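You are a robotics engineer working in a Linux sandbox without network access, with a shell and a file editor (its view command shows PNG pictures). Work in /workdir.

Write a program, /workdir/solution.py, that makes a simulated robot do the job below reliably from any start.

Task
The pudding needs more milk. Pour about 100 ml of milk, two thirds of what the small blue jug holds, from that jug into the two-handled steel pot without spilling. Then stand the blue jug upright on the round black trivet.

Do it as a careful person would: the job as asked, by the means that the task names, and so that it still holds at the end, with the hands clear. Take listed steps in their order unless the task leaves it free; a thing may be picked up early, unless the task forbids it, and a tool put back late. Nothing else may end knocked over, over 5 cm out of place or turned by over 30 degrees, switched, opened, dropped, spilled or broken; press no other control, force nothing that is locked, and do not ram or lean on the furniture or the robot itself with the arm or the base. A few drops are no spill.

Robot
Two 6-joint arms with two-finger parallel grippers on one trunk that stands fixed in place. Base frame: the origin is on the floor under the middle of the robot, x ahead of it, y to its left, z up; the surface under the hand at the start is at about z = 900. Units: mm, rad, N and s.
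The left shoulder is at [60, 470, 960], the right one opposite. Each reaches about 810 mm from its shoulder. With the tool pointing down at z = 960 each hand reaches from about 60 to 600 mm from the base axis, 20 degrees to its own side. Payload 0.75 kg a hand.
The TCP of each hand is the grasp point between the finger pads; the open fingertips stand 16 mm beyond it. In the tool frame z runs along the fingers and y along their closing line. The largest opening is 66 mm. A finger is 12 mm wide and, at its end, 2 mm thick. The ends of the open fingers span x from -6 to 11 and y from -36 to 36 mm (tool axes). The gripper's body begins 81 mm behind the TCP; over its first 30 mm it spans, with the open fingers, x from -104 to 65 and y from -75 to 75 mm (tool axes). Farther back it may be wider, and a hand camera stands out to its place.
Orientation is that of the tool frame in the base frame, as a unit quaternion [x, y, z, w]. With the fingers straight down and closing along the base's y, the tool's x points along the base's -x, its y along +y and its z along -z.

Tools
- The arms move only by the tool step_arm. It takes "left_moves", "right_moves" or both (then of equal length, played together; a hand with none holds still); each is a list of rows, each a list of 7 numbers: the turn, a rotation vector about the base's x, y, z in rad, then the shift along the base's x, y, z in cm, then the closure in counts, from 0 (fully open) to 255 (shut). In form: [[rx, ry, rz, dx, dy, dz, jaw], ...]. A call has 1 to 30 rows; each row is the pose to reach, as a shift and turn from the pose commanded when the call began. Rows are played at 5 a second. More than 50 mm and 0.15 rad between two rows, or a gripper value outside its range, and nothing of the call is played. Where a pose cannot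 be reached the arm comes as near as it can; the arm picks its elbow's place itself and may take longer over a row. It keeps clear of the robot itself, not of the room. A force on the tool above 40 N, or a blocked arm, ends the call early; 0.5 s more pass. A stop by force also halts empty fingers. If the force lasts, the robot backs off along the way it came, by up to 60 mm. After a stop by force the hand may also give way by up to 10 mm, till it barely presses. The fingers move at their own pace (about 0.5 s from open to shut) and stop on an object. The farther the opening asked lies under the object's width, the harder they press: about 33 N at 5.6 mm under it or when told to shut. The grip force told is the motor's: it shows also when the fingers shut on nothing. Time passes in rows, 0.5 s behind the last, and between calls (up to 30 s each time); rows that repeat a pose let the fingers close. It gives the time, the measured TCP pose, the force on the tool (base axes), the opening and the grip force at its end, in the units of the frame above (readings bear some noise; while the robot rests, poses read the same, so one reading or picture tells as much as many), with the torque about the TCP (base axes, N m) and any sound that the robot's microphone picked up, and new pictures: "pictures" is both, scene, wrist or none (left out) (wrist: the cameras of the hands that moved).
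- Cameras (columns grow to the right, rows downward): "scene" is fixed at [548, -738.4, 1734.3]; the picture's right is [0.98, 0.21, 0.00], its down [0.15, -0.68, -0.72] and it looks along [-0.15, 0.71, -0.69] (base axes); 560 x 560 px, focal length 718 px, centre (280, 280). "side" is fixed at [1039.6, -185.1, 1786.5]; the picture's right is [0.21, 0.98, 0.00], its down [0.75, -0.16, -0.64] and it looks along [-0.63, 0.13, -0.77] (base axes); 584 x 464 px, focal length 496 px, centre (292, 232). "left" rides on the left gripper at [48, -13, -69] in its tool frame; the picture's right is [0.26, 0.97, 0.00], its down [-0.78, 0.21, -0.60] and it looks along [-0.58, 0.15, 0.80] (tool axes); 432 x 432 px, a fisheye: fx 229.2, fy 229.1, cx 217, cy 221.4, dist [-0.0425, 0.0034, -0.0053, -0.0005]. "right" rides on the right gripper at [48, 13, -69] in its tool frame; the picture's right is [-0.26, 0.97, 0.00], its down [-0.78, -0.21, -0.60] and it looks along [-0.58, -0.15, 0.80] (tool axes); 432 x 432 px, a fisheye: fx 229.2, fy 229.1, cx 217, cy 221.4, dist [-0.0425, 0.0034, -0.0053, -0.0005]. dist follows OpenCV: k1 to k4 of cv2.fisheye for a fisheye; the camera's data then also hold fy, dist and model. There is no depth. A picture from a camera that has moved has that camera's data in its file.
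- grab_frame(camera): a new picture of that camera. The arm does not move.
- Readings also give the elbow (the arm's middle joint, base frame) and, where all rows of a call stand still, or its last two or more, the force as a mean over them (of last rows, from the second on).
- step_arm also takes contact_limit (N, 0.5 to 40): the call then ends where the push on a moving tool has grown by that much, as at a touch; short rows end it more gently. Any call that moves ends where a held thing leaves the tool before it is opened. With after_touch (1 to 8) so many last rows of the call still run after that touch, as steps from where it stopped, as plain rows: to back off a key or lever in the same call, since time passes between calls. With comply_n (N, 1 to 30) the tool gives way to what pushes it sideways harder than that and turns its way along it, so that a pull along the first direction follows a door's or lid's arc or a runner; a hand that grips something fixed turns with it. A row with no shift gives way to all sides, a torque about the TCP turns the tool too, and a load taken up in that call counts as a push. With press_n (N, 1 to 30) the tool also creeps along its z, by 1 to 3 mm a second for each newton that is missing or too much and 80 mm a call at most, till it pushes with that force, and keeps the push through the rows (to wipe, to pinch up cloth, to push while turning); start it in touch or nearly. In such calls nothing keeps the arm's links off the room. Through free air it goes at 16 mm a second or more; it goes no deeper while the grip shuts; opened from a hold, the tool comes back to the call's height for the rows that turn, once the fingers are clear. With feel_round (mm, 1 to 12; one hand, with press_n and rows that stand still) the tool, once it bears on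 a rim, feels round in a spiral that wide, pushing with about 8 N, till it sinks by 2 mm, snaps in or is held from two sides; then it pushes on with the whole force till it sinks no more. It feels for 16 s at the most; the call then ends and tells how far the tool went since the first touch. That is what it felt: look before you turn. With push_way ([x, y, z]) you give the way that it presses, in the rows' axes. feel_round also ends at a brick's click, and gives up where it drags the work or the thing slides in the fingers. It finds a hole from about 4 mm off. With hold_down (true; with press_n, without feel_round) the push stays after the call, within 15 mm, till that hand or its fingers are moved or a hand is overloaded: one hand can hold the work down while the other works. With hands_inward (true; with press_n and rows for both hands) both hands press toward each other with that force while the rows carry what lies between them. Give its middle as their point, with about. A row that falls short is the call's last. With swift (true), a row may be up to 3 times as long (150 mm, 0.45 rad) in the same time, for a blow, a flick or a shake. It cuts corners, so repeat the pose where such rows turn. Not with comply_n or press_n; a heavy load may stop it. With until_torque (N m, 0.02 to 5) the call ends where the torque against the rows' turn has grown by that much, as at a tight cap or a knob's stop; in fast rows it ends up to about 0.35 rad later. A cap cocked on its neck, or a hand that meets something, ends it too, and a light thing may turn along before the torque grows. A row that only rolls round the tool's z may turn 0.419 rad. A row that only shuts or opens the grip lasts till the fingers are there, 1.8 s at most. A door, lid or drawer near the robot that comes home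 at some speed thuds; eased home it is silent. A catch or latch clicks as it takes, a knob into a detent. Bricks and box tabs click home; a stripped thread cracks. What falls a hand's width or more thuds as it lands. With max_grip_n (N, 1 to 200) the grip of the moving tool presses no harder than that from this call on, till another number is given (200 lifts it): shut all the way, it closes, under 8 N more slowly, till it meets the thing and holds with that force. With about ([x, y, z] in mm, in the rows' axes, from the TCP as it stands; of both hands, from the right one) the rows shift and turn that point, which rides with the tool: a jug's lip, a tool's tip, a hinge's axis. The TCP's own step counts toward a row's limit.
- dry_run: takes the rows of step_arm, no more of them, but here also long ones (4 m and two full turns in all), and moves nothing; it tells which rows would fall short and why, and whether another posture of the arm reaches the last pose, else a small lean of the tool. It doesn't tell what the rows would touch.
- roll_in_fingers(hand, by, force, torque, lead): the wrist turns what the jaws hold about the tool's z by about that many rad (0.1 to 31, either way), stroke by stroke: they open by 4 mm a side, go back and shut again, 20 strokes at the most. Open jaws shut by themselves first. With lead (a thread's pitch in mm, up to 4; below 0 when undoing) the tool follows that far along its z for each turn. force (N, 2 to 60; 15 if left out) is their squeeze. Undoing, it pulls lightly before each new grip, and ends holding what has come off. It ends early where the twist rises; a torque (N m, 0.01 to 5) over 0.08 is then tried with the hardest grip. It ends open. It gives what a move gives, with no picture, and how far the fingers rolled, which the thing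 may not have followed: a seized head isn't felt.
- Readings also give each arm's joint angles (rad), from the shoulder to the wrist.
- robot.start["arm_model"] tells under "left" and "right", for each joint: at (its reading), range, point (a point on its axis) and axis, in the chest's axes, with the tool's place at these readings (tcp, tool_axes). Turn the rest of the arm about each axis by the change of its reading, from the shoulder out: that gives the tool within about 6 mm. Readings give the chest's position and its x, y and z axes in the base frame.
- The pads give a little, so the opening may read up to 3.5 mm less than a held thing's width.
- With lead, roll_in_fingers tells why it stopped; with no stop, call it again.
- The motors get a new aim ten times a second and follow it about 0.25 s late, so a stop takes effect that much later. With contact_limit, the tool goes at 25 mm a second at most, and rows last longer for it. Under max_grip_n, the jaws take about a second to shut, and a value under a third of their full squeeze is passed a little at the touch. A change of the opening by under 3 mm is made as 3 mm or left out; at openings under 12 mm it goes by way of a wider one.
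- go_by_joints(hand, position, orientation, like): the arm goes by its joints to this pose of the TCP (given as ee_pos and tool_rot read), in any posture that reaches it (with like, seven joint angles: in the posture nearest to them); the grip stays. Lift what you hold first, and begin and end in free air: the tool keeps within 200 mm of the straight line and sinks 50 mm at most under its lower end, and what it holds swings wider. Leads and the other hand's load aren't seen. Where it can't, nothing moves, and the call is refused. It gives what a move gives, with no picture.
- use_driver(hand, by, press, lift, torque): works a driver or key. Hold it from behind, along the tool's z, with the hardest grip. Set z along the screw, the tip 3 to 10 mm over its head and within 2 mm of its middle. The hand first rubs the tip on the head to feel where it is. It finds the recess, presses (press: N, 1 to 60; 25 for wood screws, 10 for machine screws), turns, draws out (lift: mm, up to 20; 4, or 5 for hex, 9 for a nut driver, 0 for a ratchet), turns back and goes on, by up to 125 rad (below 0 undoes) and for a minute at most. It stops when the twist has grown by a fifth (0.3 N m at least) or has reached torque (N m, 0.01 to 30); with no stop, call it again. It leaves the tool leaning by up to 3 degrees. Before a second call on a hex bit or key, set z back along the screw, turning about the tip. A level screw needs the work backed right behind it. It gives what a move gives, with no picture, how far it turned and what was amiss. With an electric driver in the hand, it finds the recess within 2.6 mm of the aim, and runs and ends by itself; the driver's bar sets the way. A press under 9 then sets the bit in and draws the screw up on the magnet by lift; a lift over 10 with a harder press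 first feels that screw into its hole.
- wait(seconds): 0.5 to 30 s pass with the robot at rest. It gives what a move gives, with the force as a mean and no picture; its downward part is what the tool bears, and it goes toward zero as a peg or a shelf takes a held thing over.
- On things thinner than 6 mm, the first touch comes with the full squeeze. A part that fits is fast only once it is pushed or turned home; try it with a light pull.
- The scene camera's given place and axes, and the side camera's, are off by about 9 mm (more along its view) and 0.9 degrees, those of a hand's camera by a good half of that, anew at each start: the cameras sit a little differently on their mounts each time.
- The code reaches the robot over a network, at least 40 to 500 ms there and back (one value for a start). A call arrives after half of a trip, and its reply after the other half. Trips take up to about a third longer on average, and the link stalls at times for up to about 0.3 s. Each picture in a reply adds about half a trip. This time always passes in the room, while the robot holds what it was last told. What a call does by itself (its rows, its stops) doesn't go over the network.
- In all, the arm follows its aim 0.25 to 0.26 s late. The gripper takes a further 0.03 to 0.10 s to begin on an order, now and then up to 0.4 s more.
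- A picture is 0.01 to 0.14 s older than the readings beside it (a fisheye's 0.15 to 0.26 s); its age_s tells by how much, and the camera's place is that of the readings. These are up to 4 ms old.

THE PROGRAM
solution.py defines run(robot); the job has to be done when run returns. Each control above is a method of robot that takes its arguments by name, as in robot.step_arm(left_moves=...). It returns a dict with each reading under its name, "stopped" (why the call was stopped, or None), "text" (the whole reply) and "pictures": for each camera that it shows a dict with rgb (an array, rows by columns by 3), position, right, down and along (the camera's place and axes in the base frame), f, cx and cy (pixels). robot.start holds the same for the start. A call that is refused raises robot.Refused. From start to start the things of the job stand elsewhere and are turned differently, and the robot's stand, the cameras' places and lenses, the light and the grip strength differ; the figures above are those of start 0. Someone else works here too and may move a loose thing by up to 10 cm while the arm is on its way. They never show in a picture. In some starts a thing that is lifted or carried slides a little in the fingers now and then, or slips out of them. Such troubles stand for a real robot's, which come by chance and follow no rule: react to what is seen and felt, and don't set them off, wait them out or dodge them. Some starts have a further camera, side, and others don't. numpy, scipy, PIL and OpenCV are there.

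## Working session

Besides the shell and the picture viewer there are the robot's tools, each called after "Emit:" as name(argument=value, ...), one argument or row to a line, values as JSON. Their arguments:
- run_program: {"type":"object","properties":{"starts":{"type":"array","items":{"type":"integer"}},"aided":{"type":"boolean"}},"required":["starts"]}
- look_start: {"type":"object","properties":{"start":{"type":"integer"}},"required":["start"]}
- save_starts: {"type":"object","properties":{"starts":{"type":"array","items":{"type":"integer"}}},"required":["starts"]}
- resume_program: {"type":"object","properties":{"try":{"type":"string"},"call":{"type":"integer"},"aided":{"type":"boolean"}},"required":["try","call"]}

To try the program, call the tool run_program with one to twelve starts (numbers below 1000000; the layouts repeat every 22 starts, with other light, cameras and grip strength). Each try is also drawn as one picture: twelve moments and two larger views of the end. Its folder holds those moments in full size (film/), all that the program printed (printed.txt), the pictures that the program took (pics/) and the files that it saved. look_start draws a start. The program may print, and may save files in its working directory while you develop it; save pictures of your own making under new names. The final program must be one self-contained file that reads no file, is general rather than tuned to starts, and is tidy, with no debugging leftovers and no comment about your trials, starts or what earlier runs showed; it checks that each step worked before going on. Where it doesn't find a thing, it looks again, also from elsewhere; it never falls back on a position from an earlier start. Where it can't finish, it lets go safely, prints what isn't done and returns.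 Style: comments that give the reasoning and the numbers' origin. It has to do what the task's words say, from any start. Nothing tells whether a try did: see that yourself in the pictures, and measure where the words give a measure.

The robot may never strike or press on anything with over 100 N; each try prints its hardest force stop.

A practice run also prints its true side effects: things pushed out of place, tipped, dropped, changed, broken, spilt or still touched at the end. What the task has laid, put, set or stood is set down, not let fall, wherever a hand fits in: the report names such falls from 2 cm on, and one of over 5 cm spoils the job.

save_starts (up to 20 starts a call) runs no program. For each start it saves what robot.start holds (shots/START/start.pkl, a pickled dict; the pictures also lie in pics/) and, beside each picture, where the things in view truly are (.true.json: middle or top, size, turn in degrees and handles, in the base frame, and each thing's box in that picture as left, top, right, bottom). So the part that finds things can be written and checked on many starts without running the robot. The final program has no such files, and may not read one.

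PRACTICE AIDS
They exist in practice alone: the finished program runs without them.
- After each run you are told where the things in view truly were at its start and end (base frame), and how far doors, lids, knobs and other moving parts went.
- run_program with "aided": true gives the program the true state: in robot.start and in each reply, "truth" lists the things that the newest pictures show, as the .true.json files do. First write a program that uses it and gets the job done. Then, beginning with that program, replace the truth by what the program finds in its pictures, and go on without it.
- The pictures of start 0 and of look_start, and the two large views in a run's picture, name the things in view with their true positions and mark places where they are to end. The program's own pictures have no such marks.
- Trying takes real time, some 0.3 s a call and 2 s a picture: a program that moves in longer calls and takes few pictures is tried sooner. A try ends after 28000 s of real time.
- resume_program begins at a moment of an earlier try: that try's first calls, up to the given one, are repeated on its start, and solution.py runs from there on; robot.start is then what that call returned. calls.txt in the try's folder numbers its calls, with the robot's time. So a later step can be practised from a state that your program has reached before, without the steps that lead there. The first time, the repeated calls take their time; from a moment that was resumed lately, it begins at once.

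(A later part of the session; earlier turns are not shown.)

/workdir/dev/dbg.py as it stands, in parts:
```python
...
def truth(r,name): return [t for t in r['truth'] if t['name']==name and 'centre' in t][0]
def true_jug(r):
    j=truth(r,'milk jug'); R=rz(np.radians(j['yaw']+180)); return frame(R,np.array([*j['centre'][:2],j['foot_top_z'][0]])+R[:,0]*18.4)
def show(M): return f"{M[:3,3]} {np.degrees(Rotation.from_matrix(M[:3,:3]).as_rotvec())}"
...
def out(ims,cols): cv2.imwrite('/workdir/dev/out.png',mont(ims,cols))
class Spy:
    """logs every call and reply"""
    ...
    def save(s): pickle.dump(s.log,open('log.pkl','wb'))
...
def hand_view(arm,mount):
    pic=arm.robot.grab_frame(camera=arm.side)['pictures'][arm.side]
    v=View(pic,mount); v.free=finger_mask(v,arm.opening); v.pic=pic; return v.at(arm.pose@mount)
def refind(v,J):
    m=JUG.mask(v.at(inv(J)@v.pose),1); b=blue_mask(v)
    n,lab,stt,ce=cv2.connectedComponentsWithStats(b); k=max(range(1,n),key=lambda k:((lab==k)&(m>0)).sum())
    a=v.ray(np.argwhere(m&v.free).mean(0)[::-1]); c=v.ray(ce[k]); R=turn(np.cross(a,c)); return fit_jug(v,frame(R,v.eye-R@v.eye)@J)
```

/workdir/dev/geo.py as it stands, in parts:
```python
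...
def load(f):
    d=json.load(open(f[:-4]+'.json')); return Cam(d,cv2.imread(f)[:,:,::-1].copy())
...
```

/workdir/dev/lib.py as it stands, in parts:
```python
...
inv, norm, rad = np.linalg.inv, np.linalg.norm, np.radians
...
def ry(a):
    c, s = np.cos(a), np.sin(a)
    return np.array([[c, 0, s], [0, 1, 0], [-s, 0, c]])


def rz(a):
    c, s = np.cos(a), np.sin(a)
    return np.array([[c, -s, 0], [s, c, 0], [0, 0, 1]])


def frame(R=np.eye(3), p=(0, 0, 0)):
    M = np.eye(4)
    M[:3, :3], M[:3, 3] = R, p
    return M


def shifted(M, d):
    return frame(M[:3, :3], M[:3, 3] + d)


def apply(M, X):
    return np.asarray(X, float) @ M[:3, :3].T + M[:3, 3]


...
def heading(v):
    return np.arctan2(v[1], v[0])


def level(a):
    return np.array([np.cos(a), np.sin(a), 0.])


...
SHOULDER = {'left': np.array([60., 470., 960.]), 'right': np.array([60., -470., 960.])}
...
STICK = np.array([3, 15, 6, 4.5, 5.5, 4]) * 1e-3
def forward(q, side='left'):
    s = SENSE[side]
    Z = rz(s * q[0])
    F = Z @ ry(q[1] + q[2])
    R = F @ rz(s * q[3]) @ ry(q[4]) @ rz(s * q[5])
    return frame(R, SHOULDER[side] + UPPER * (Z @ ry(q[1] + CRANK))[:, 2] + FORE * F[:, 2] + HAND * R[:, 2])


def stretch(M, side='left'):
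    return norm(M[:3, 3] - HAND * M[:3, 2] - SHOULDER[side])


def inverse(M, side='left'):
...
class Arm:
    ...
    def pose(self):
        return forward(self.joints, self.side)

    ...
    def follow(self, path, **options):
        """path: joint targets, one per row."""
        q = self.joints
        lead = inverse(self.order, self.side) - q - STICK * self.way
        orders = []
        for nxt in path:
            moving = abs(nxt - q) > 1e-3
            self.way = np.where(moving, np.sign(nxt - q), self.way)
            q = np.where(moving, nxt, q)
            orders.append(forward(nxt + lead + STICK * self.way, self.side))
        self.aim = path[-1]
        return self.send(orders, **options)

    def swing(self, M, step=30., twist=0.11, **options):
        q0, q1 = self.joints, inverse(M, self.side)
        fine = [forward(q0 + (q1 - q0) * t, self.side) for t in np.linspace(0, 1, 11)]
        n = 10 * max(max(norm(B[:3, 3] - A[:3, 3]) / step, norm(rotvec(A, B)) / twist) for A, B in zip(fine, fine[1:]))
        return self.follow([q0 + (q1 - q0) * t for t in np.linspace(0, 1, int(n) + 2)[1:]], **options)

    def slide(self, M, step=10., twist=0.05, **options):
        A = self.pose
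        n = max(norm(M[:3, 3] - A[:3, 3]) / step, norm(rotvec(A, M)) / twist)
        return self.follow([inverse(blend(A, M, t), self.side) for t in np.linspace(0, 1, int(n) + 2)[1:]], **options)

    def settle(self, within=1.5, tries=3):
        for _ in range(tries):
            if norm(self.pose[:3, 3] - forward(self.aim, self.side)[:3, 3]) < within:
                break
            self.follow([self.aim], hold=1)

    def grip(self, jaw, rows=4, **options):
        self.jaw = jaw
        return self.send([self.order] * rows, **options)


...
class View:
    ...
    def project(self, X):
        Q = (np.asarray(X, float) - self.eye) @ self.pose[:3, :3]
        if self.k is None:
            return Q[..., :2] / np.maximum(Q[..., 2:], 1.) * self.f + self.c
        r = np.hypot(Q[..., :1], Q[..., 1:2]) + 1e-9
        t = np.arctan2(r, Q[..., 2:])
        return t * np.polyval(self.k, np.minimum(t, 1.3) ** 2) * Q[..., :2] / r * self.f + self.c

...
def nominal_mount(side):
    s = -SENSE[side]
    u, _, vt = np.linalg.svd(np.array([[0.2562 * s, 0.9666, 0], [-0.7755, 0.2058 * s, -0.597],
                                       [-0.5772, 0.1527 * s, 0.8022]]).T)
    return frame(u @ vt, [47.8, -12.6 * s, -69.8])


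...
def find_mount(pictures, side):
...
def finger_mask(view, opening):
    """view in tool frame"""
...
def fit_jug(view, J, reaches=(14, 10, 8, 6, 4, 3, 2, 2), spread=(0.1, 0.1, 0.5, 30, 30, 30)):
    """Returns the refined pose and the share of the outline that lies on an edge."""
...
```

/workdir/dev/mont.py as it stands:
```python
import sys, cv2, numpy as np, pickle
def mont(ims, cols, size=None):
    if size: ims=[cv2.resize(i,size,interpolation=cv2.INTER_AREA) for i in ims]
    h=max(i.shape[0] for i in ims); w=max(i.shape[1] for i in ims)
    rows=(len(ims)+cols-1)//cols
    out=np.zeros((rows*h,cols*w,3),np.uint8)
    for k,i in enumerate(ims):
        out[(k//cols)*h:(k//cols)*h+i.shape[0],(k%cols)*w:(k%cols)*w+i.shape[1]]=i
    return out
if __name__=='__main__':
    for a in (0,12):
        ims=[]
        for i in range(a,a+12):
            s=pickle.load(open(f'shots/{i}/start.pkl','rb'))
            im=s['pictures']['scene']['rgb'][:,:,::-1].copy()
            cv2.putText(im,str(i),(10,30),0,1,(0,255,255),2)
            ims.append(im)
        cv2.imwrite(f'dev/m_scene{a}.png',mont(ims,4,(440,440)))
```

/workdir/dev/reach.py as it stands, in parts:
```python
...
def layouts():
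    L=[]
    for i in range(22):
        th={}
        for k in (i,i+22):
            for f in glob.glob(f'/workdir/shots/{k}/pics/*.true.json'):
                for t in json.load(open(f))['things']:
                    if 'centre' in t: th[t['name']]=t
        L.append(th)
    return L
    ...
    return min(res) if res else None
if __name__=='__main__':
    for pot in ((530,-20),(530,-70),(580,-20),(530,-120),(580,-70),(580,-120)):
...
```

```bash
cd /workdir && python - <<'E'
import re
s=open('dev/lib.py').read()
s=s.replace("""        lead = inverse(self.order, self.side) - q - STICK * self.way
        orders = []
""","""        lead = inverse(self.order, self.side) - q - STICK * self.way
        if abs(lead).max() > 0.15:
            self.order, lead = self.pose, -STICK * self.way
        orders = []
""")
open('dev/lib.py','w').write(s)
E
cat >> dev/dbg.py <<'E'
def pinch(phi,beta,cam):
    W=frame(rz(phi-np.pi/2)); return W@frame(ry(beta)@np.diag([cam,-cam,-1.]),[0,27.5,88])
def tj(r):
    return [(t['centre'],t['tilt']) for t in r.get('truth',[]) if t['name']=='milk jug']
E
cat > solution.py <<'E'
import sys, os; sys.path.insert(0,'/workdir/dev')
from dbg import *
def run(robot):
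    robot=Spy(robot)
    try: go(robot)
    finally: robot.save()
def go(robot):
    say=robot.say; st=int(os.getcwd().split('start')[1])
    side='right'; A=Arm(robot,side); J=true_jug(robot.start); pot=np.array(truth(robot.start,'steel pot')['centre'])
    beta=rad(20 if st==2 else 10)
    G0=frame(pinch(-np.pi/2,-beta,1)[:3,:3],[0,0,88]); G=pinch(-np.pi/2,-beta,1); mount=nominal_mount(side)
    pics=[robot.start['pictures'][side]]
    for off in ([90,0,110],[50,0,70]):
        A.swing(J@shifted(G0,off),hold=1); A.settle(); v=hand_view(A,mount); pics.append(v.pic); say(stretch(A.pose,side),A.joints,A.reply['stopped'])
    mount,g=find_mount(pics,side); say('mount',mount[:3,3]-nominal_mount(side)[:3,3],g)
    v=v.at(A.pose@mount); J,g=refind(v,J); say('jug',show(J),g)
    A.jaw=150
    def rel(): return show(inv(J)@A.pose@inv(frame(G[:3,:3])))
    def back(d): return J@G@frame(p=[0,0,-d])
    for d in (52,25,0):
        A.slide(back(d),step=5,hold=1); A.settle(0.8); v=hand_view(A,mount); J,g=fit_jug(v,J); say('in',rel(),round(g,2),A.reply[side+'_contact_force'])
    A.grip(255,rows=7); v=hand_view(A,mount); J,g=fit_jug(v,J); say('shut',rel(),round(g,2),A.opening)
    H=inv(A.pose)@J; home=A.pose
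    def check(tag,keep=True):
        nonlocal H
        v=hand_view(A,mount); J1,g=fit_jug(v,A.pose@H); H1=inv(A.pose)@J1
        if not keep: H=H1
        say(tag,'hand in jug',show(inv(H1)@inv(frame(G[:3,:3]))),round(g,2),A.opening,'lip',apply(A.pose@H,[37,0,100]),round(np.degrees(np.arccos((A.pose@H)[2,2])),1),tj(robot.log[-1][2]),A.reply['time_s'],A.reply[side+'_contact_force'],A.reply['stopped'])
    A.slide(shifted(A.pose,[0,0,30]),step=5,hold=1); check('lift',False)
    a0=heading(SHOULDER[side]-pot); az=a0-rad(25); lip=pot*[1,1,0]+level(a0)*20+[0,0,1095]
    def at(t,lip): Q=rz(az)@ry(rad(t)); return frame(Q,lip-Q@[37,0,100])
    A.slide(shifted(A.pose,[-20,-50,100]),hold=1); check('high')
    A.swing(at(15,lip+level(a0)*110+[0,0,25])@inv(H),step=15,twist=0.06,hold=1); check('turned')
    A.swing(at(35,lip)@inv(H),step=8,twist=0.03,hold=1); A.settle(); check('over')
    for t in (42,48,52,56,60,64,68,72):
        A.slide(at(t,lip)@inv(H),twist=0.015,hold=5); check(f't{t}'); robot.wait(seconds=4); check(f't{t}b')
    robot.wait(seconds=5); check('t72c'); robot.grab_frame(camera='scene')
    for t in (68,60,45,30):
        A.slide(at(t,lip)@inv(H),twist=0.04,hold=3); check(f'back{t}')
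    A.swing(at(10,lip+level(a0)*110+[0,0,25])@inv(H),step=15,twist=0.06,hold=1); check('upright')
    A.swing(shifted(home,[-20,-50,130]),step=15,twist=0.06); A.slide(shifted(home,[0,0,25]),hold=1); A.settle(); check('above')
    for z in (15,10,5,0,-3,-6):
        A.slide(shifted(home,[0,0,z]),hold=3); say(z,A.pose[:3,3]-home[:3,3],A.reply[side+'_contact_force'],A.order[:3,3]-A.pose[:3,3])
    check('down'); A.grip(150); J=A.pose@H
    A.slide(A.pose@frame(p=[0,0,-50]),step=5); A.jaw=0; v=hand_view(A,mount)
    A.slide(J@shifted(G0,[50,0,70]),hold=2); hand_view(A,mount)
E
```

```text
(no output)
```

Emit:
run_program(
  starts=[2,24],
  aided=true,
)

```text
start 2: the program ran to its end; ended at 174 s after 102 calls; force stops 0; side effects: none; picture: runs/012_start2/film.png
truly, at the start (base frame, mm): milk jug middle [345.0, -11.0, 950.0], turned 92.0 degrees; steel pot middle [530.0, -120.0, 951.0], turned -90.0 degrees; trivet top [561.0, 206.0, 918.0], turned 91.0 degrees; ramekin middle [597.0, -445.0, 932.0], turned -90.0 degrees; ramekin middle [597.0, -575.0, 932.0], turned -53.0 degrees; front right knob middle [643.0, 517.0, 921.0], turned to 0.0 degrees (shut 0.0, open 160.0); oven temperature dial middle [535.0, 431.0, 808.0], turned to 0.0 degrees (shut 0.0, open 260.0); back right knob middle [643.0, 570.0, 921.0], turned to 0.0 degrees (shut 0.0, open 160.0); back left knob middle [643.0, 623.0, 921.0], turned to 0.0 degrees (shut 0.0, open 160.0); ramekin middle [597.0, -705.0, 932.0], turned -16.0 degrees; trivet middle [561.0, 206.0, 909.0], turned 91.0 degrees
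truly, at the end (base frame, mm): milk jug middle [341.0, 8.0, 950.0], turned 102.0 degrees; steel pot middle [530.0, -120.0, 951.0], turned -90.0 degrees; trivet top [561.0, 206.0, 918.0], turned 91.0 degrees; top baking drawer unit drawer middle [479.0, -22.0, 779.0], slid to 0.0 (shut 0.0, open 470.0); trivet middle [561.0, 206.0, 909.0], turned 91.0 degrees; kitchen scale tare button middle [701.0, -213.0, 919.0], slid to -0.0 (shut 0.0, open 2.0); front right knob middle [643.0, 517.0, 921.0], turned to 0.0 degrees (shut 0.0, open 160.0); oven temperature dial middle [535.0, 431.0, 808.0], turned to 0.0 degrees (shut 0.0, open 260.0); back right knob middle [643.0, 570.0, 921.0], turned to 0.0 degrees (shut 0.0, open 160.0); second baking drawer unit drawer middle [479.0, -22.0, 635.0], slid to 0.0 (shut 0.0, open 470.0); back left knob middle [643.0, 623.0, 921.0], turned to 0.0 degrees (shut 0.0, open 160.0)
truly, parts that move: front right knob turns from 0 (shut) to 160 (open) degrees: 0 at the start, 0 to 0 on the way, 0 at the end; oven temperature dial turns from 0 (shut) to 260 (open) degrees: 0 at the start, 0 to 0 on the way, 0 at the end; back right knob turns from 0 (shut) to 160 (open) degrees: 0 at the start, 0 to 0 on the way, 0 at the end; back left knob turns from 0 (shut) to 160 (open) degrees: 0 at the start, 0 to 0 on the way, 0 at the end; top baking drawer unit drawer slides from 0 (shut) to 470 (open) mm: 0 at the start, 0 to 0 on the way, 0 at the end; kitchen scale tare button slides from 0 (shut) to 2 (open) mm: -0 at the start, -0 to -0 on the way, -0 at the end; second baking drawer unit drawer slides from 0 (shut) to 470 (open) mm: 0 at the start, 0 to 0 on the way, 0 at the end

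start 24: the program ran to its end; ended at 208 s after 102 calls; force stops 1, the hardest at 40 N; side effects: none; picture: runs/012_start24/film.png
truly, at the start (base frame, mm): milk jug middle [345.0, -11.0, 950.0], turned 92.0 degrees; steel pot middle [530.0, -120.0, 951.0], turned -90.0 degrees; trivet top [561.0, 206.0, 918.0], turned 91.0 degrees; ramekin middle [597.0, -445.0, 932.0], turned -90.0 degrees; ramekin middle [597.0, -575.0, 932.0], turned -53.0 degrees; front right knob middle [643.0, 517.0, 921.0], turned to 0.0 degrees (shut 0.0, open 160.0); oven temperature dial middle [535.0, 431.0, 808.0], turned to 0.0 degrees (shut 0.0, open 260.0); back right knob middle [643.0, 570.0, 921.0], turned to 0.0 degrees (shut 0.0, open 160.0); back left knob middle [643.0, 623.0, 921.0], turned to 0.0 degrees (shut 0.0, open 160.0); ramekin middle [597.0, -705.0, 932.0], turned -16.0 degrees; trivet middle [561.0, 206.0, 909.0], turned 91.0 degrees
truly, at the end (base frame, mm): milk jug middle [342.0, -9.0, 950.0], turned 111.0 degrees; steel pot middle [530.0, -120.0, 951.0], turned -90.0 degrees; trivet top [561.0, 206.0, 918.0], turned 91.0 degrees; top baking drawer unit drawer middle [479.0, -22.0, 779.0], slid to 0.0 (shut 0.0, open 470.0); trivet middle [561.0, 206.0, 909.0], turned 91.0 degrees; kitchen scale tare button middle [701.0, -213.0, 919.0], slid to -0.0 (shut 0.0, open 2.0); front right knob middle [643.0, 517.0, 921.0], turned to 0.0 degrees (shut 0.0, open 160.0); second baking drawer unit drawer middle [479.0, -22.0, 635.0], slid to 0.0 (shut 0.0, open 470.0); oven temperature dial middle [535.0, 431.0, 808.0], turned to 0.0 degrees (shut 0.0, open 260.0); back right knob middle [643.0, 570.0, 921.0], turned to 0.0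 degrees (shut 0.0, open 160.0); back left knob middle [643.0, 623.0, 921.0], turned to 0.0 degrees (shut 0.0, open 160.0); kitchen scale middle [785.0, -155.0, 909.0], turned -88.0 degrees; ramekin middle [597.0, -445.0, 932.0], turned -90.0 degrees
truly, parts that move: front right knob turns from 0 (shut) to 160 (open) degrees: 0 at the start, 0 to 0 on the way, 0 at the end; oven temperature dial turns from 0 (shut) to 260 (open) degrees: 0 at the start, 0 to 0 on the way, 0 at the end; back right knob turns from 0 (shut) to 160 (open) degrees: 0 at the start, 0 to 0 on the way, 0 at the end; back left knob turns from 0 (shut) to 160 (open) degrees: 0 at the start, 0 to 0 on the way, 0 at the end; top baking drawer unit drawer slides from 0 (shut) to 470 (open) mm: 0 at the start, 0 to 0 on the way, 0 at the end; kitchen scale tare button slides from 0 (shut) to 2 (open) mm: -0 at the start, -0 to -0 on the way, -0 at the end; second baking drawer unit drawer slides from 0 (shut) to 470 (open) mm: 0 at the start, 0 to 0 on the way, 0 at the end
```

```bash
cd /workdir; cat runs/012_start2/log.txt | cut -c1-230; head -12 runs/012_start24/log.txt | cut -c1-230; grep -n "force" runs/012_start24/log.txt | cut -c1-250; python - <<'E'
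import sys; sys.path.insert(0,'dev')
from dbg import *
L=pickle.load(open('runs/012_start2/log.pkl','rb'))
ims=[]
for k,(n,a,r) in enumerate(L):
    if n=='grab_frame' and a['camera']=='right':
        im=(255*(r['pictures']['right']['rgb'][:,:,::-1]/255.)**0.6).astype('uint8'); im=np.ascontiguousarray(im); cv2.putText(im,str(k),(5,22),0,0.7,(0,255,255),2); ims.append(im)
print(len(ims))
out([ims[i] for i in (0,1,2,4,5,6,9,13,15,17,19,21,23,25,27,28,31,32,34,35)],5)
E
```

```text
4 520.7234314439974 [0.77 0.16 1.27 0.26 1.47 2.31] None
7 520.5684475927558 [0.84 0.26 1.27 0.25 1.36 2.35] None
7 mount [ 6.17  0.96 -7.46] 0.9024390243902439
7 jug [342.72 -23.   901.58] [ -0.48   3.52 -90.11] 0.8090909090909091
12 in [ 17.59 -23.92 135.28] [-1.78  1.29 -0.09] 0.94 [13.3, 14.8, 5.1]
17 in [  8.96 -28.72 110.08] [ 0.44 -0.1   0.4 ] 0.85 [-0.6, 0.0, -7.4]
22 in [ -2.01 -25.88  91.4 ] [-0.04  0.09 -0.04] 0.74 [-2.7, -2.1, -5.5]
24 shut [ -1.88 -26.82  92.54] [ 0.37 -1.54 -9.37] 0.73 5.2
26 lift hand in jug [ -1.59 -26.57  91.84] [ 1.69 -1.67 -8.92] 0.68 5.2 lip [ 352.55  -64.27 1021.03] 3.4 [([343.0, -10.0, 972.0], 3)] 28.4 [-2.9, -4.6, -12.5] None
28 high hand in jug [ -1.34 -26.35  91.49] [ 1.55 -1.42 -8.85] 0.67 5.0 lip [ 332.37 -112.   1117.28] 3.7 [([323.0, -58.0, 1067.0], 3)] 31.7 [1.3, 1.8, -12.0] None
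32 turned hand in jug [ -3.8  -27.97  94.18] [  3.98 -10.66 -12.17] 0.87 4.1 lip [ 424.19 -197.58 1120.14] 14.4 [([497.0, -183.0, 1087.0], 23)] 50.6 [-6.5, -4.4, -5.4] None
37 over hand in jug [ -3.64 -27.88  94.  ] [  3.96 -10.46 -12.01] 0.88 4.1 lip [ 515.09 -132.44 1096.91] 35.2 [([595.0, -117.0, 1093.0], 44)] 57.4 [0.9, 2.8, -7.3] None
39 t42 hand in jug [ -3.57 -27.81  93.94] [  3.93 -10.35 -11.91] 0.78 4.1 lip [ 515.03 -129.76 1089.07] 41.3 [([595.0, -114.0, 1094.0], 50)] 60.7 [17.0, 19.0, 1.1] None
41 t42b hand in jug [ -3.55 -27.83  93.97] [  3.95 -10.41 -11.93] 0.79 4.1 lip [ 515.03 -129.76 1089.07] 41.3 [([594.0, -114.0, 1095.0], 50)] 60.7 [17.0, 19.0, 1.1] None
43 t48 hand in jug [ -3.45 -27.77  93.86] [  4.   -10.18 -11.8 ] 0.8 4.1 lip [ 513.   -130.1  1096.27] 48.0 [([593.0, -116.0, 1111.0], 57)] 68.6 [14.4, 16.1, -0.9] None
45 t48b hand in jug [ -3.4  -27.82  94.01] [  3.99 -10.21 -11.77] 0.8 4.1 lip [ 513.   -130.1  1096.27] 48.0 [([592.0, -116.0, 1112.0], 57)] 68.6 [14.4, 16.1, -0.9] None
47 t52 hand in jug [ -3.31 -27.71  93.77] [  4.01 -10.04 -11.66] 0.85 4.1 lip [ 513.51 -130.53 1096.55] 52.2 [([592.0, -116.0, 1118.0], 61)] 76.0 [13.9, 16.6, -1.5] None
49 t52b hand in jug [ -3.31 -27.67  93.77] [  3.96 -10.05 -11.65] 0.84 4.1 lip [ 513.51 -130.53 1096.55] 52.2 [([591.0, -117.0, 1118.0], 61)] 76.0 [13.9, 16.6, -1.5] None
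51 t56 hand in jug [ -3.32 -27.65  93.74] [  4.   -10.03 -11.67] 0.85 4.1 lip [ 513.68 -131.76 1095.21] 55.9 [([591.0, -118.0, 1122.0], 65)] 83.3 [16.0, 17.0, -0.7] None
53 t56b hand in jug [ -3.3  -27.56  93.36] [  4.04  -9.7  -11.59] 0.77 4.1 lip [ 513.68 -131.76 1095.21] 55.9 [([590.0, -118.0, 1123.0], 65)] 83.3 [16.0, 17.0, -0.7] None
55 t60 hand in jug [ -3.41 -27.71  93.44] [  4.15  -9.68 -11.7 ] 0.67 4.1 lip [ 513.39 -132.84 1095.84] 60.1 [([589.0, -119.0, 1129.0], 69)] 90.7 [13.3, 15.9, -2.0] None
57 t60b hand in jug [ -3.43 -27.69  93.39] [  4.16  -9.71 -11.71] 0.69 4.1 lip [ 513.39 -132.84 1095.84] 60.1 [([588.0, -119.0, 1130.0], 69)] 90.7 [13.3, 15.9, -2.0] None
59 t64 hand in jug [ -3.56 -27.93  94.22] [  4.   -10.3  -11.99] 0.81 4.1 lip [ 513.49 -132.41 1098.14] 64.2 [([586.0, -118.0, 1138.0], 74)] 98.0 [3.5, 2.9, 1.7] None
61 t64b hand in jug [ -3.58 -27.95  94.28] [  3.96 -10.35 -12.02] 0.8 4.1 lip [ 513.49 -132.41 1098.14] 64.2 [([586.0, -118.0, 1136.0], 73)] 98.0 [3.5, 2.9, 1.7] None
63 t68 hand in jug [ -3.56 -27.93  94.28] [  3.92 -10.36 -12.05] 0.83 4.0 lip [ 512.41 -130.61 1098.34] 68.4 [([582.0, -117.0, 1143.0], 78)] 105.4 [-0.8, -1.9, 1.2] None
65 t68b hand in jug [ -3.54 -27.9   94.24] [  3.87 -10.37 -12.06] 0.87 4.0 lip [ 512.41 -130.61 1098.34] 68.4 [([582.0, -117.0, 1142.0], 78)] 105.4 [-0.8, -1.9, 1.2] None
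67 t72 hand in jug [ -3.6  -27.9   94.12] [  3.95 -10.28 -12.02] 0.85 4.0 lip [ 513.28 -131.08 1097.86] 72.2 [([580.0, -117.0, 1147.0], 82)] 112.8 [1.2, 1.4, 3.0] None
69 t72b hand in jug [ -3.57 -27.92  94.15] [  3.97 -10.23 -12.01] 0.85 4.0 lip [ 513.28 -131.08 1097.86] 72.2 [([580.0, -117.0, 1145.0], 82)] 112.8 [1.2, 1.4, 3.0] None
71 t72c hand in jug [ -3.58 -27.93  94.21] [  3.9  -10.31 -12.05] 0.84 4.0 lip [ 513.28 -131.08 1097.86] 72.2 [([580.0, -117.0, 1144.0], 82)] 112.8 [1.2, 1.4, 3.0] None
74 back68 hand in jug [ -3.56 -27.86  94.32] [  3.67 -10.56 -12.08] 0.84 4.0 lip [ 515.33 -133.78 1091.91] 67.6 [([585.0, -120.0, 1135.0], 77)] 124.9 [-10.0, -11.3, -5.0] None
76 back60 hand in jug [ -3.49 -27.91  94.01] [  4.07 -10.14 -11.93] 0.78 4.0 lip [ 514.28 -132.96 1095.34] 60.2 [([589.0, -120.0, 1129.0], 69)] 127.0 [-3.0, -1.9, -9.6] None
78 back45 hand in jug [ -3.58 -27.96  94.17] [  3.85 -10.33 -12.06] 0.82 4.0 lip [ 514.66 -135.55 1093.38] 44.4 [([595.0, -123.0, 1103.0], 53)] 129.6 [-13.4, -14.1, -9.2] None
80 back30 hand in jug [ -3.64 -27.95  93.97] [  4.02 -10.43 -12.05] 0.86 4.0 lip [ 515.18 -134.54 1095.79] 30.0 [([594.0, -121.0, 1084.0], 38)] 132.3 [-10.9, -10.8, -6.2] None
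82 upright hand in jug [ -3.79 -28.05  94.27] [  4.02 -10.65 -12.21] 0.89 4.0 lip [ 429.68 -197.36 1116.02] 10.4 [([500.0, -187.0, 1078.0], 19)] 134.8 [16.7, 16.5, 4.7] None
90 above hand in jug [ -3.57 -28.01  94.21] [  3.94 -10.48 -12.08] 0.88 4.0 lip [ 354.66  -61.5  1019.81] 3.5 [([343.0, 0.0, 973.0], 11)] 159.3 [11.6, 18.0, 1.4] None
91 15 [ 0.54  0.08 16.66] [10.9, 17.3, 1.5] [ 0.5  -2.01 23.57]
92 10 [-0.84 -0.32  9.57] [4.1, 5.6, 2.5] [ 2.59 -0.05  8.62]
93 5 [ 0.66 -0.55  8.89] [1.3, 2.6, 3.0] [ 3.25 -0.43  4.34]
94 0 [0.81 1.14 5.06] [3.7, 5.2, 12.4] [ 1.27 -0.61 -0.31]
95 -3 [-1.04  2.64  3.94] [5.1, 8.7, 16.8] [ 2.3  -3.29 -7.26]
96 -6 [-1.43  1.87  3.75] [2.2, 6.6, 18.9] [  4.81  -6.29 -17.38]
97 down hand in jug [ -2.32 -27.34  93.32] [  2.13  -6.91 -11.4 ] 0.83 4.1 lip [ 353.11  -59.8  1002.52] 4.1 [([342.0, 2.0, 956.0], 9)] 167.8 [2.2, 6.6, 18.9] None
4 543.2832920579865 [0.83 0.26 1.11 0.13 1.64 2.38] None
9 545.2804478603792 [0.89 0.36 1.1  0.11 1.55 2.44] None
9 mount [ 4.2   1.52 -8.75] 0.9024390243902439
9 jug [344.69 -25.95 900.53] [ -0.82   0.76 -89.73] 1.0
14 in [  7.85 -26.5  142.78] [-1.01 -0.38  0.42] 0.76 [-1.3, -1.8, -7.8]
19 in [  5.17 -29.24 109.07] [ 0.16 -1.05  0.01] 0.8 [1.1, 2.2, 3.2]
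24 in [ -1.85 -26.41  88.27] [-0.31  0.08 -0.08] 0.76 [-7.2, -9.8, -0.7]
26 shut [ -1.91 -26.1   85.64] [  0.24   1.24 -10.77] 0.55 4.2
28 lift hand in jug [ -2.61 -26.99  88.64] [ -1.23  -0.74 -11.74] 0.73 4.2 lip [ 352.86  -62.68 1027.19] 1.5 [([344.0, -8.0, 979.0], 2)] 38.8 [-4.1, -7.8, -12.6] None
30 high hand in jug [ -2.4  -27.5   90.11] [ -0.02  -3.74 -11.38] 0.89 3.8 lip [ 332.12 -107.4  1120.81] 0.9 [([322.0, -52.0, 1070.0], 3)] 42.7 [1.0, 2.0, -11.8] None
34 turned hand in jug [ -2.65 -27.48  91.28] [  0.37  -6.6  -11.  ] 0.93 3.8 lip [ 423.41 -202.58 1128.64] 15.3 [([494.0, -190.0, 1095.0], 20)] 62.2 [-0.4, 0.9, -3.0] None
39 over hand in jug [ -2.47 -27.42  91.03] [  0.29  -6.4  -10.77] 0.92 3.8 lip [ 514.77 -134.89 1101.46] 35.6 [([593.0, -121.0, 1094.0], 41)] 70.6 [-15.5, -14.6, -12.2] None
36
```

View /workdir/dev/out.png

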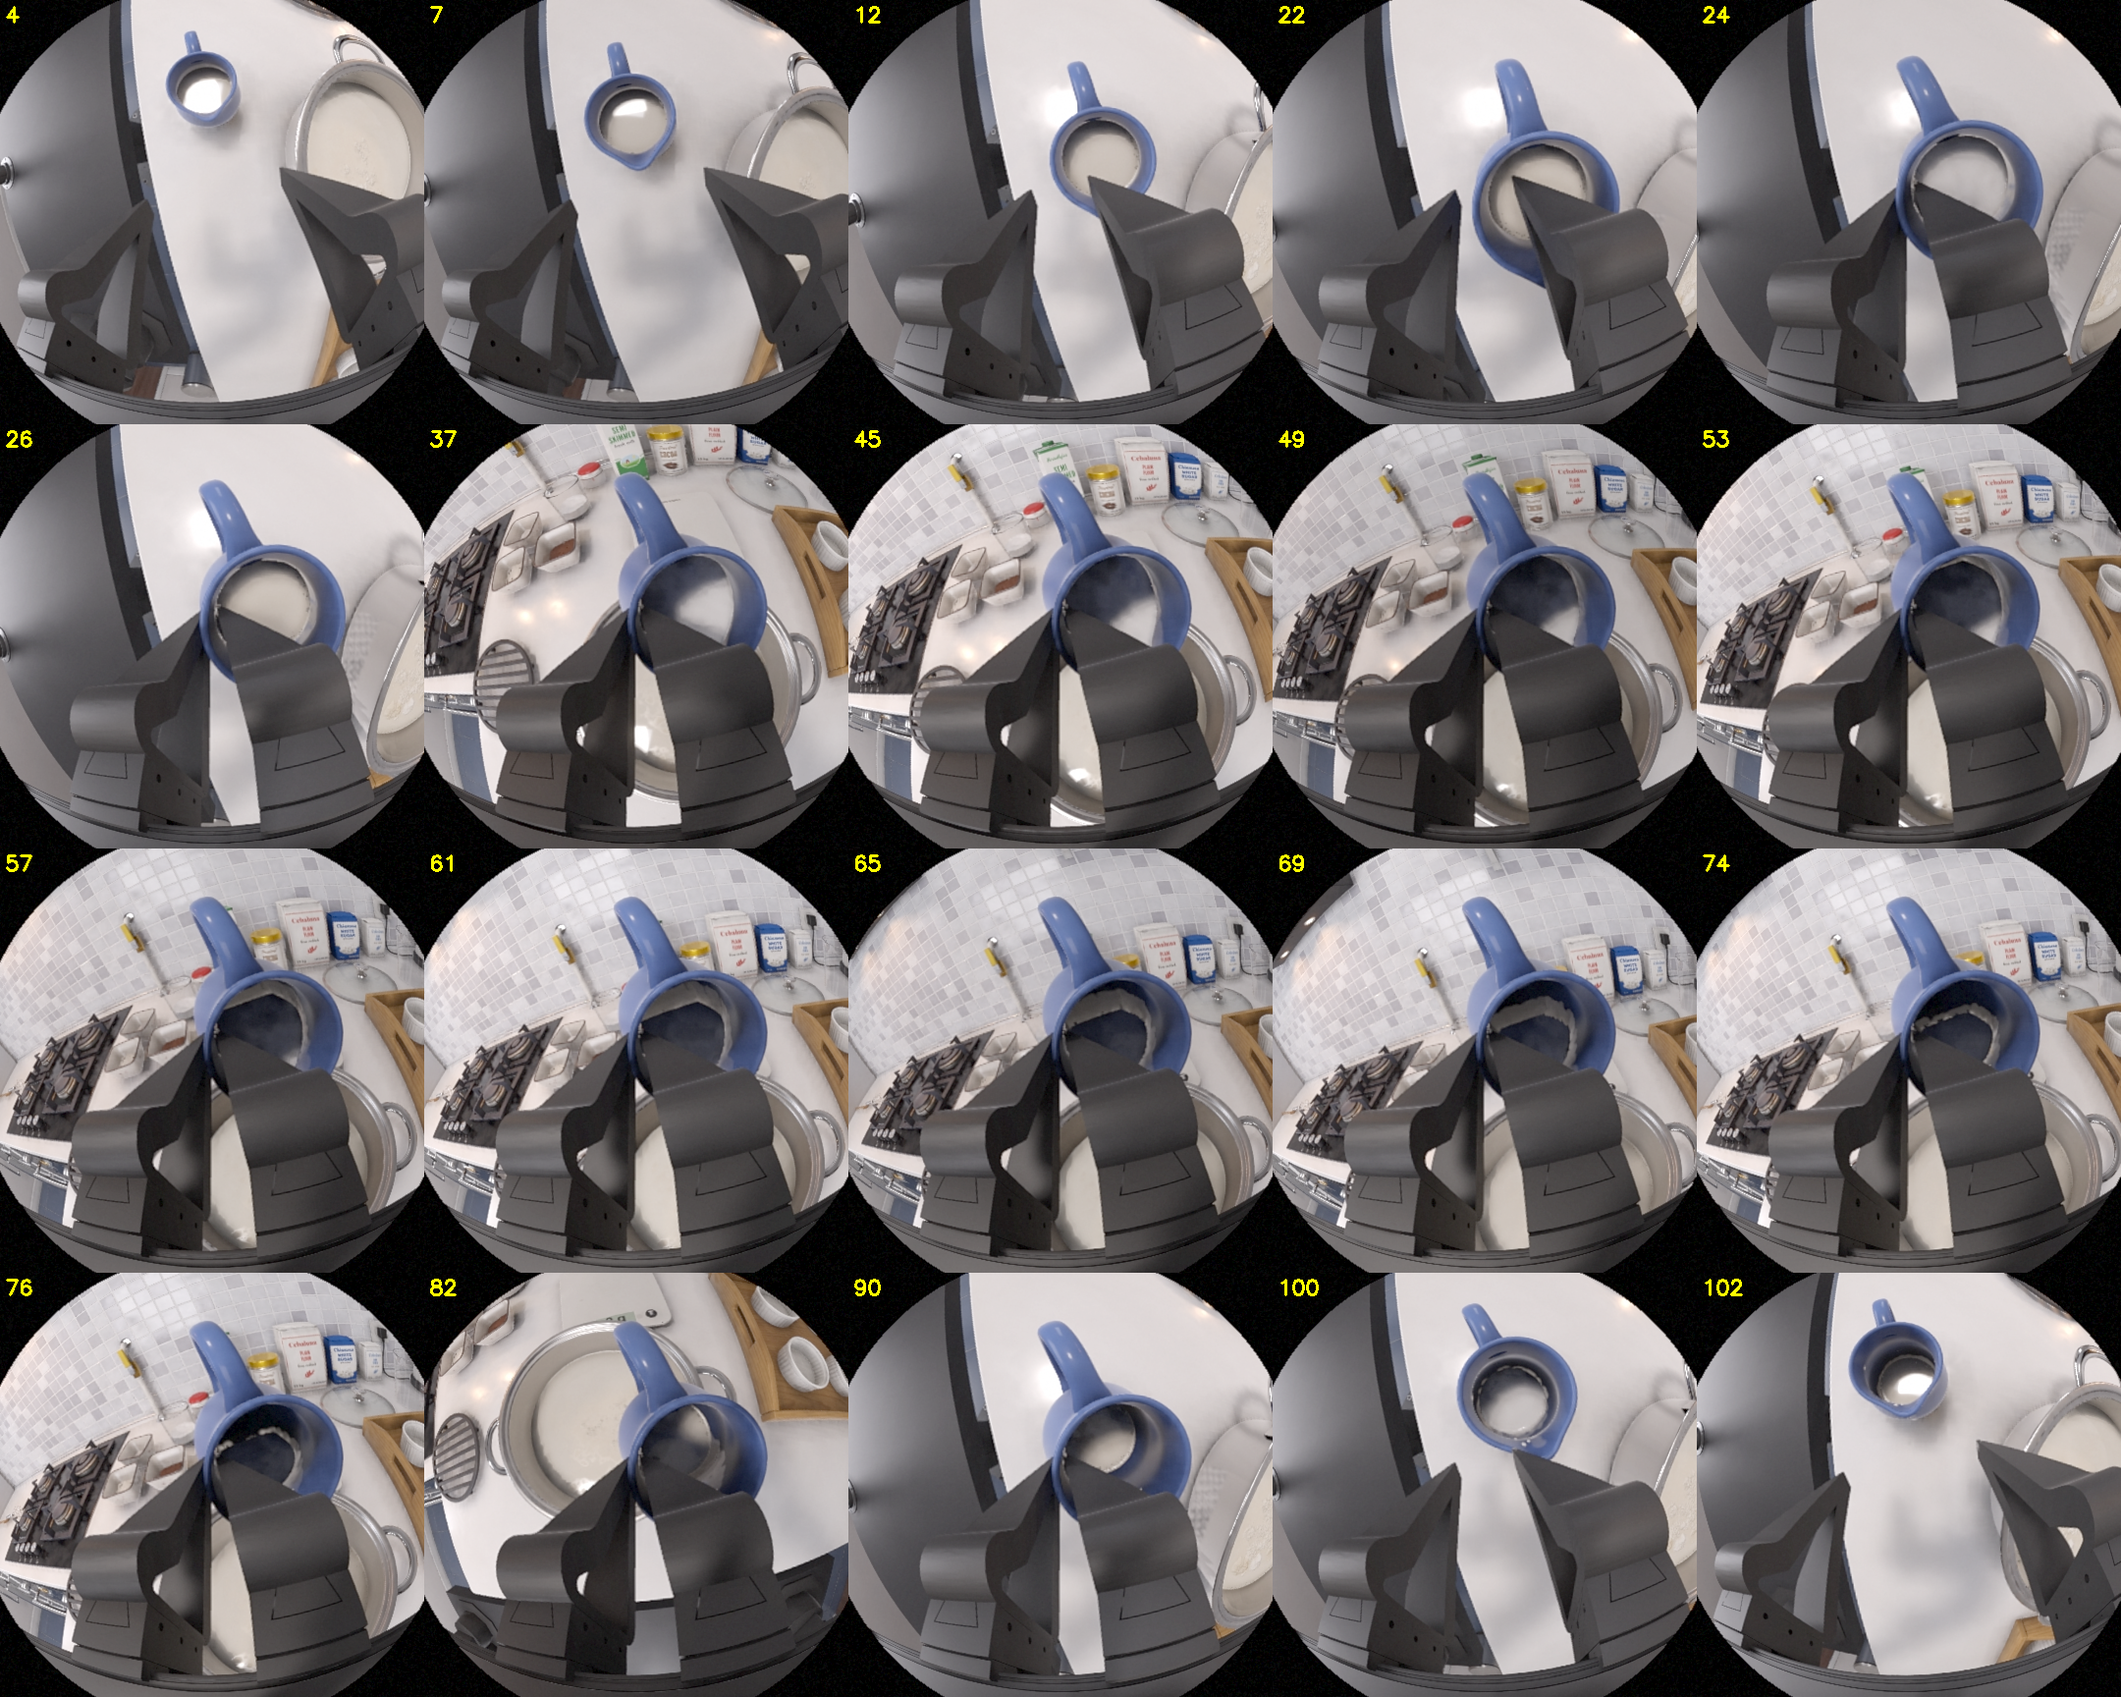

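```bash
cd /workdir; python - <<'E'
import sys; sys.path.insert(0,'dev')
from dbg import *
L=pickle.load(open('runs/012_start24/log.pkl','rb'))
for k,(n,a,r) in enumerate(L):
    if n=='step_arm':
        q=np.delete(r['right_joint angles'],2); M=forward(q,'right'); F=np.array(r['right_contact_force'])
        if norm(F)>20 or r['stopped']: print(k,len(a['right_moves']),round(stretch(M,'right')),q,F,round(norm(F)),r['stopped'])
        if r['stopped']: print(r['text'][:900]); print(np.array(a['right_moves'])[:4]); print(np.delete(L[k-1][2]['right_joint angles'],2),L[k-1][2]['time_s'],r['time_s'])
import matplotlib
E
python - <<'E'
import sys; sys.path.insert(0,'/workdir/dev')
from dbg import *
for f in sorted(glob.glob('/workdir/runs/0*/log.pkl')):
    L=pickle.load(open(f,'rb'))
    R=[x[2] if isinstance(x,tuple) else x for x in L]
    side='right' if '012' in f else 'left'
    D=np.array([(stretch(forward(np.delete(r[side+'_joint angles'],2),side),side),norm(r[side+'_contact_force'][:2])) for r in R if side+'_contact_force' in r])
    print(f[14:27],[int(D[(D[:,0]>=a)&(D[:,0]<a+25),1].max()) if ((D[:,0]>=a)&(D[:,0]<a+25)).any() else '-' for a in range(400,610,25)], sum(bool(r.get('stopped')) for r in R))
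print(list(range(400,610,25)))
E
```

```text
7 2 546 [0.88 0.35 1.1  0.11 1.56 2.43] [-12.3 -16.1  -8.8] 22 None
10 12 553 [0.99 0.43 1.04 0.11 1.53 2.55] [ -9.5 -17.4  -6.7] 21 None
11 2 554 [0.99 0.44 1.03 0.11 1.54 2.57] [ -9.8 -15.7  -8. ] 20 None
12 2 553 [0.99 0.44 1.04 0.11 1.53 2.55] [14.8 19.9  7.2] 26 None
15 8 541 [1.   0.43 1.13 0.1  1.42 2.57] [11.8 17.2  4.2] 21 None
16 2 539 [1.   0.43 1.15 0.1  1.43 2.57] [12.8 18.3  3.9] 23 None
31 30 551 [ 0.89  0.27  1.06 -0.01  1.57  0.72] [13.4 17.2  5.4] 22 None
35 17 573 [ 0.79  0.53  0.86 -0.44  1.13 -2.3 ] [-18.4 -18.1 -12.6] 29 None
36 2 573 [ 0.78  0.53  0.86 -0.45  1.13 -2.29] [20.  20.8  2.2] 29 None
37 2 571 [ 0.79  0.5   0.88 -0.44  1.14 -2.29] [17.7 16.9  2.1] 25 None
38 2 573 [ 0.78  0.5   0.86 -0.45  1.13 -2.3 ] [-15.5 -14.6 -12.2] 25 None
40 13 551 [ 0.8   0.43  1.05 -0.57  0.95 -2.18] [18.7 19.4  3.2] 27 None
44 13 535 [ 0.82  0.37  1.17 -0.72  0.84 -2.04] [17.  18.7  2.8] 25 None
48 10 525 [ 0.83  0.34  1.25 -0.84  0.78 -1.92] [16.4 16.8  0.1] 23 None
52 10 513 [ 0.84  0.32  1.32 -0.98  0.72 -1.8 ] [15.4 17.5 -0.2] 23 None
56 10 503 [ 0.85  0.3   1.38 -1.12  0.68 -1.66] [14.9 17.  -0.1] 23 None
60 10 494 [ 0.86  0.29  1.43 -1.28  0.66 -1.5 ] [14.5 16.3 -1.7] 22 None
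64 10 484 [ 0.87  0.28  1.49 -1.47  0.66 -1.32] [13.9 15.1 -1.8] 21 None
79 10 545 [ 0.81  0.41  1.1  -0.67  0.92 -2.09] [-16.4 -15.8 -10.6] 25 None
81 10 588 [ 0.77  0.6   0.68 -0.38  1.29 -2.36] [-20.8 -19.6 -15.3] 32 None
83 10 564 [ 0.73  0.35  0.95 -0.19  1.56 -2.43] [18.9 17.2  6.2] 26 None
86 30 555 [0.92 0.28 1.02 0.02 1.63 1.32] [13.7 17.1  6.7] 23 None
92 4 536 [1.   0.42 1.17 0.12 1.36 2.56] [ 2.6 10.2 19.3] 22 None
93 5 534 [1.   0.42 1.18 0.13 1.35 2.55] [-1.1  7.  25.8] 27 None
94 5 532 [1.   0.41 1.2  0.13 1.32 2.54] [-1.3 -1.  -0.8] 2 stopped in row 4 (right hand): the force on the tool passed its limit at 40 N (the readings are from after the stop); the commanded pose is now the measured one
time_s: 195.0
left_ee_pos: [300.2, 469.7, 1158.1]
left_tool_rot: [0.0, 1.0, 0.003, -0.003]
left_contact_force: [-0.3, -1.0, -0.5]
left_mean force: [0.54, -0.22, 0.5]
left_wrist_torque: [0.0, 0.02, -0.03]
left_gripper_width: 65.9
left_finger_force: 0.1
left_joint angles: [0.005, -0.337, 0.0, 1.585, -0.005, 1.901, 0.003]
left_elbow: [17.0, 470.1, 1263.2]
right_ee_pos: [314.7, -19.4, 1004.3]
right_tool_rot: [0.697, 0.706, 0.088, -0.086]
right_contact_force: [-1.3, -1.0, -0.8]
right_mean force: [0.24, 17.51, 36.66]
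right_wrist_torque: [0.25, -0.15, 0.03]
right_gripper_width: 3.8
right_finger_force: 33.3
right_joint angles: [1.005, 0.415, 0.0, 1.196, 0.134, 1.321, 2.545]
right_elbow: [154.1, -322.0, 1210.0]
right joints allow a turn about the tool's z of: [0.524, -5.585]
chest position: [0.1, 0.1, 959.8]
chest axes: [[1.0, 0.0, 0.0001], [0.0, 1.0, 0.0], [-0.0001, 0.0, 1.0]]
stops so far: 1, t
[[ -0.01   0.01  -0.     0.08  -0.18  -0.9  255.  ]
 [ -0.03   0.01  -0.     0.16  -0.37  -1.8  255.  ]
 [ -0.03   0.01  -0.     0.16  -0.37  -1.8  255.  ]
 [ -0.03   0.01  -0.     0.16  -0.37  -1.8  255.  ]]
[1.   0.42 1.18 0.13 1.35 2.55] 193.5 195.0
95 6 531 [1.   0.41 1.2  0.14 1.32 2.54] [ 0.   9.2 19. ] 21 None
96 6 531 [1.   0.41 1.21 0.14 1.31 2.55] [-4.3 10.7 32.5] 34 None
003_start4/lo [11, '-', '-', 19, 20, 18, 22, 0, '-'] 0
004_start8/lo ['-', '-', 1, '-', '-', '-', '-', '-', '-'] 0
005_start0/lo ['-', '-', 2, 20, '-', 2, 0, '-', '-'] 0
005_start10/l ['-', 17, 5, 14, 17, '-', 1, '-', '-'] 0
005_start12/l ['-', 17, 3, 14, 18, '-', 0, '-', '-'] 0
005_start13/l ['-', '-', 16, 2, 3, '-', 0, '-', '-'] 0
005_start18/l ['-', '-', 5, 18, 12, 3, 0, '-', '-'] 0
005_start2/lo ['-', '-', 3, '-', 18, '-', 32, '-', 19] 0
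005_start21/l ['-', '-', 16, 1, '-', 18, '-', 2, '-'] 0
005_start7/lo ['-', '-', 4, 17, 23, '-', 22, '-', '-'] 0
006_start11/l ['-', 4, 18, '-', '-', 16, '-', 28, '-'] 0
006_start14/l [16, 4, 0, 14, '-', '-', '-', 29, '-'] 0
006_start18/l ['-', 14, 12, 18, '-', 10, 0, '-', 24] 0
006_start2/lo ['-', 4, 14, '-', '-', 28, '-', 31, 24] 1
006_start21/l ['-', 14, 15, '-', '-', 17, '-', 2, 19] 0
006_start8/lo ['-', 2, 14, '-', '-', 24, '-', 31, '-'] 0
007_start15/l [15, 15, 16, 16, 5, 28, 23, '-', '-'] 0
008_start15/l [16, 17, 17, 18, '-', '-', 1, '-', '-'] 1
009_start15/l ['-', '-', 17, 18, '-', 17, 1, '-', '-'] 0
009_start37/l [10, 16, 19, 13, '-', 1, '-', '-', '-'] 0
009_start59/l ['-', '-', 16, 16, '-', '-', 0, '-', '-'] 0
009_start81/l ['-', 17, 18, 17, 17, '-', 1, '-', '-'] 1
010_start15/l [14, 14, 16, 15, '-', '-', 1, '-', '-'] 0
010_start37/l [15, 18, 17, 18, '-', 1, '-', '-', '-'] 0
010_start59/l ['-', '-', 14, 16, '-', '-', 0, '-', '-'] 0
010_start81/l ['-', '-', 16, 17, '-', '-', 1, '-', '-'] 0
011_start15/l [15, 14, 16, 15, 25, 31, 35, 34, '-'] 0
011_start37/l [8, 14, 15, 14, 22, 28, 33, 36, '-'] 1
012_start2/lo ['-', '-', 15, 23, 21, 25, 18, '-', '-'] 0
012_start24/l ['-', '-', 0, 21, 23, 25, 28, 28, '-'] 1
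[400, 425, 450, 475, 500, 525, 550, 575, 600]Traceback (most recent call last):
  File "<stdin>", line 9, in <module>
ModuleNotFoundError: No module named 'matplotlib'
```

```bash
cd /workdir/dev && cat > shots.py <<'E'
from dbg import *
import json
def shot(i):
    s=pickle.load(open(f'/workdir/shots/{i}/start.pkl','rb')); th={}
    for k in (i%22,i%22+22):
        for f in glob.glob(f'/workdir/shots/{k}/pics/*.true.json'):
            for t in json.load(open(f))['things']:
                if 'centre' in t: th[t['name']]=t
                elif t['name']=='trivet': th.setdefault('trivet',{'centre':t['top']})
    return s,th
def shot_view(s,cam):
    if cam in ('left','right'):
        m=nominal_mount(cam); m=shifted(m,[4,0,-7]); v=View(s['pictures'][cam],m); v.free=finger_mask(v,66); return v.at(forward(np.delete(s[cam+'_joint angles'],2),cam)@m)
    return View(s['pictures'][cam])
def rect(v,z,x=(200,820),y=(-320,500),step=2.):
    X=np.stack(np.meshgrid(np.arange(*x,step),np.arange(*y,step),[z],indexing='ij'),-1)[:,:,0]
    uv=v.project(X).astype(np.float32); im=cv2.remap(v.rgb,uv[...,0],uv[...,1],cv2.INTER_LINEAR)
    return im
if __name__=='__main__':
    cam=sys.argv[1]; ims=[]
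    for i in eval(sys.argv[2]):
        s,th=shot(i)
        if cam not in s['pictures']: continue
        im=np.ascontiguousarray((255*(rect(shot_view(s,cam),float(sys.argv[3]))[::-1,::-1,::-1]/255.)**0.7).astype('uint8')); cv2.putText(im,str(i),(5,22),0,0.7,(0,255,255),2); ims.append(im)
        print(i,th.get('trivet',{}).get('centre'),end='; ')
    out(ims,5)
E
python shots.py scene "range(20)" 910
```

```text
0 [584.0, 285.0, 909.0]; 1 [582.0, 215.0, 909.0]; 2 [561.0, 206.0, 909.0]; 3 [550.0, 282.0, 909.0]; 4 [560.0, 246.0, 909.0]; 5 [594.0, 324.0, 909.0]; 6 [619.0, 235.0, 909.0]; 7 [665.0, 193.0, 918.0]; 8 [550.0, 195.0, 909.0]; 9 [619.0, 268.0, 909.0]; 10 [578.0, 297.0, 909.0]; 11 [544.0, 201.0, 909.0]; 12 [605.0, 209.0, 909.0]; 13 [642.0, 197.0, 918.0]; 14 [556.0, 227.0, 909.0]; 15 [598.0, 275.0, 909.0]; 16 [512.0, 241.0, 909.0]; 17 [591.0, 221.0, 909.0]; 18 [657.0, 282.0, 918.0]; 19 [537.0, 268.0, 909.0]; 
```

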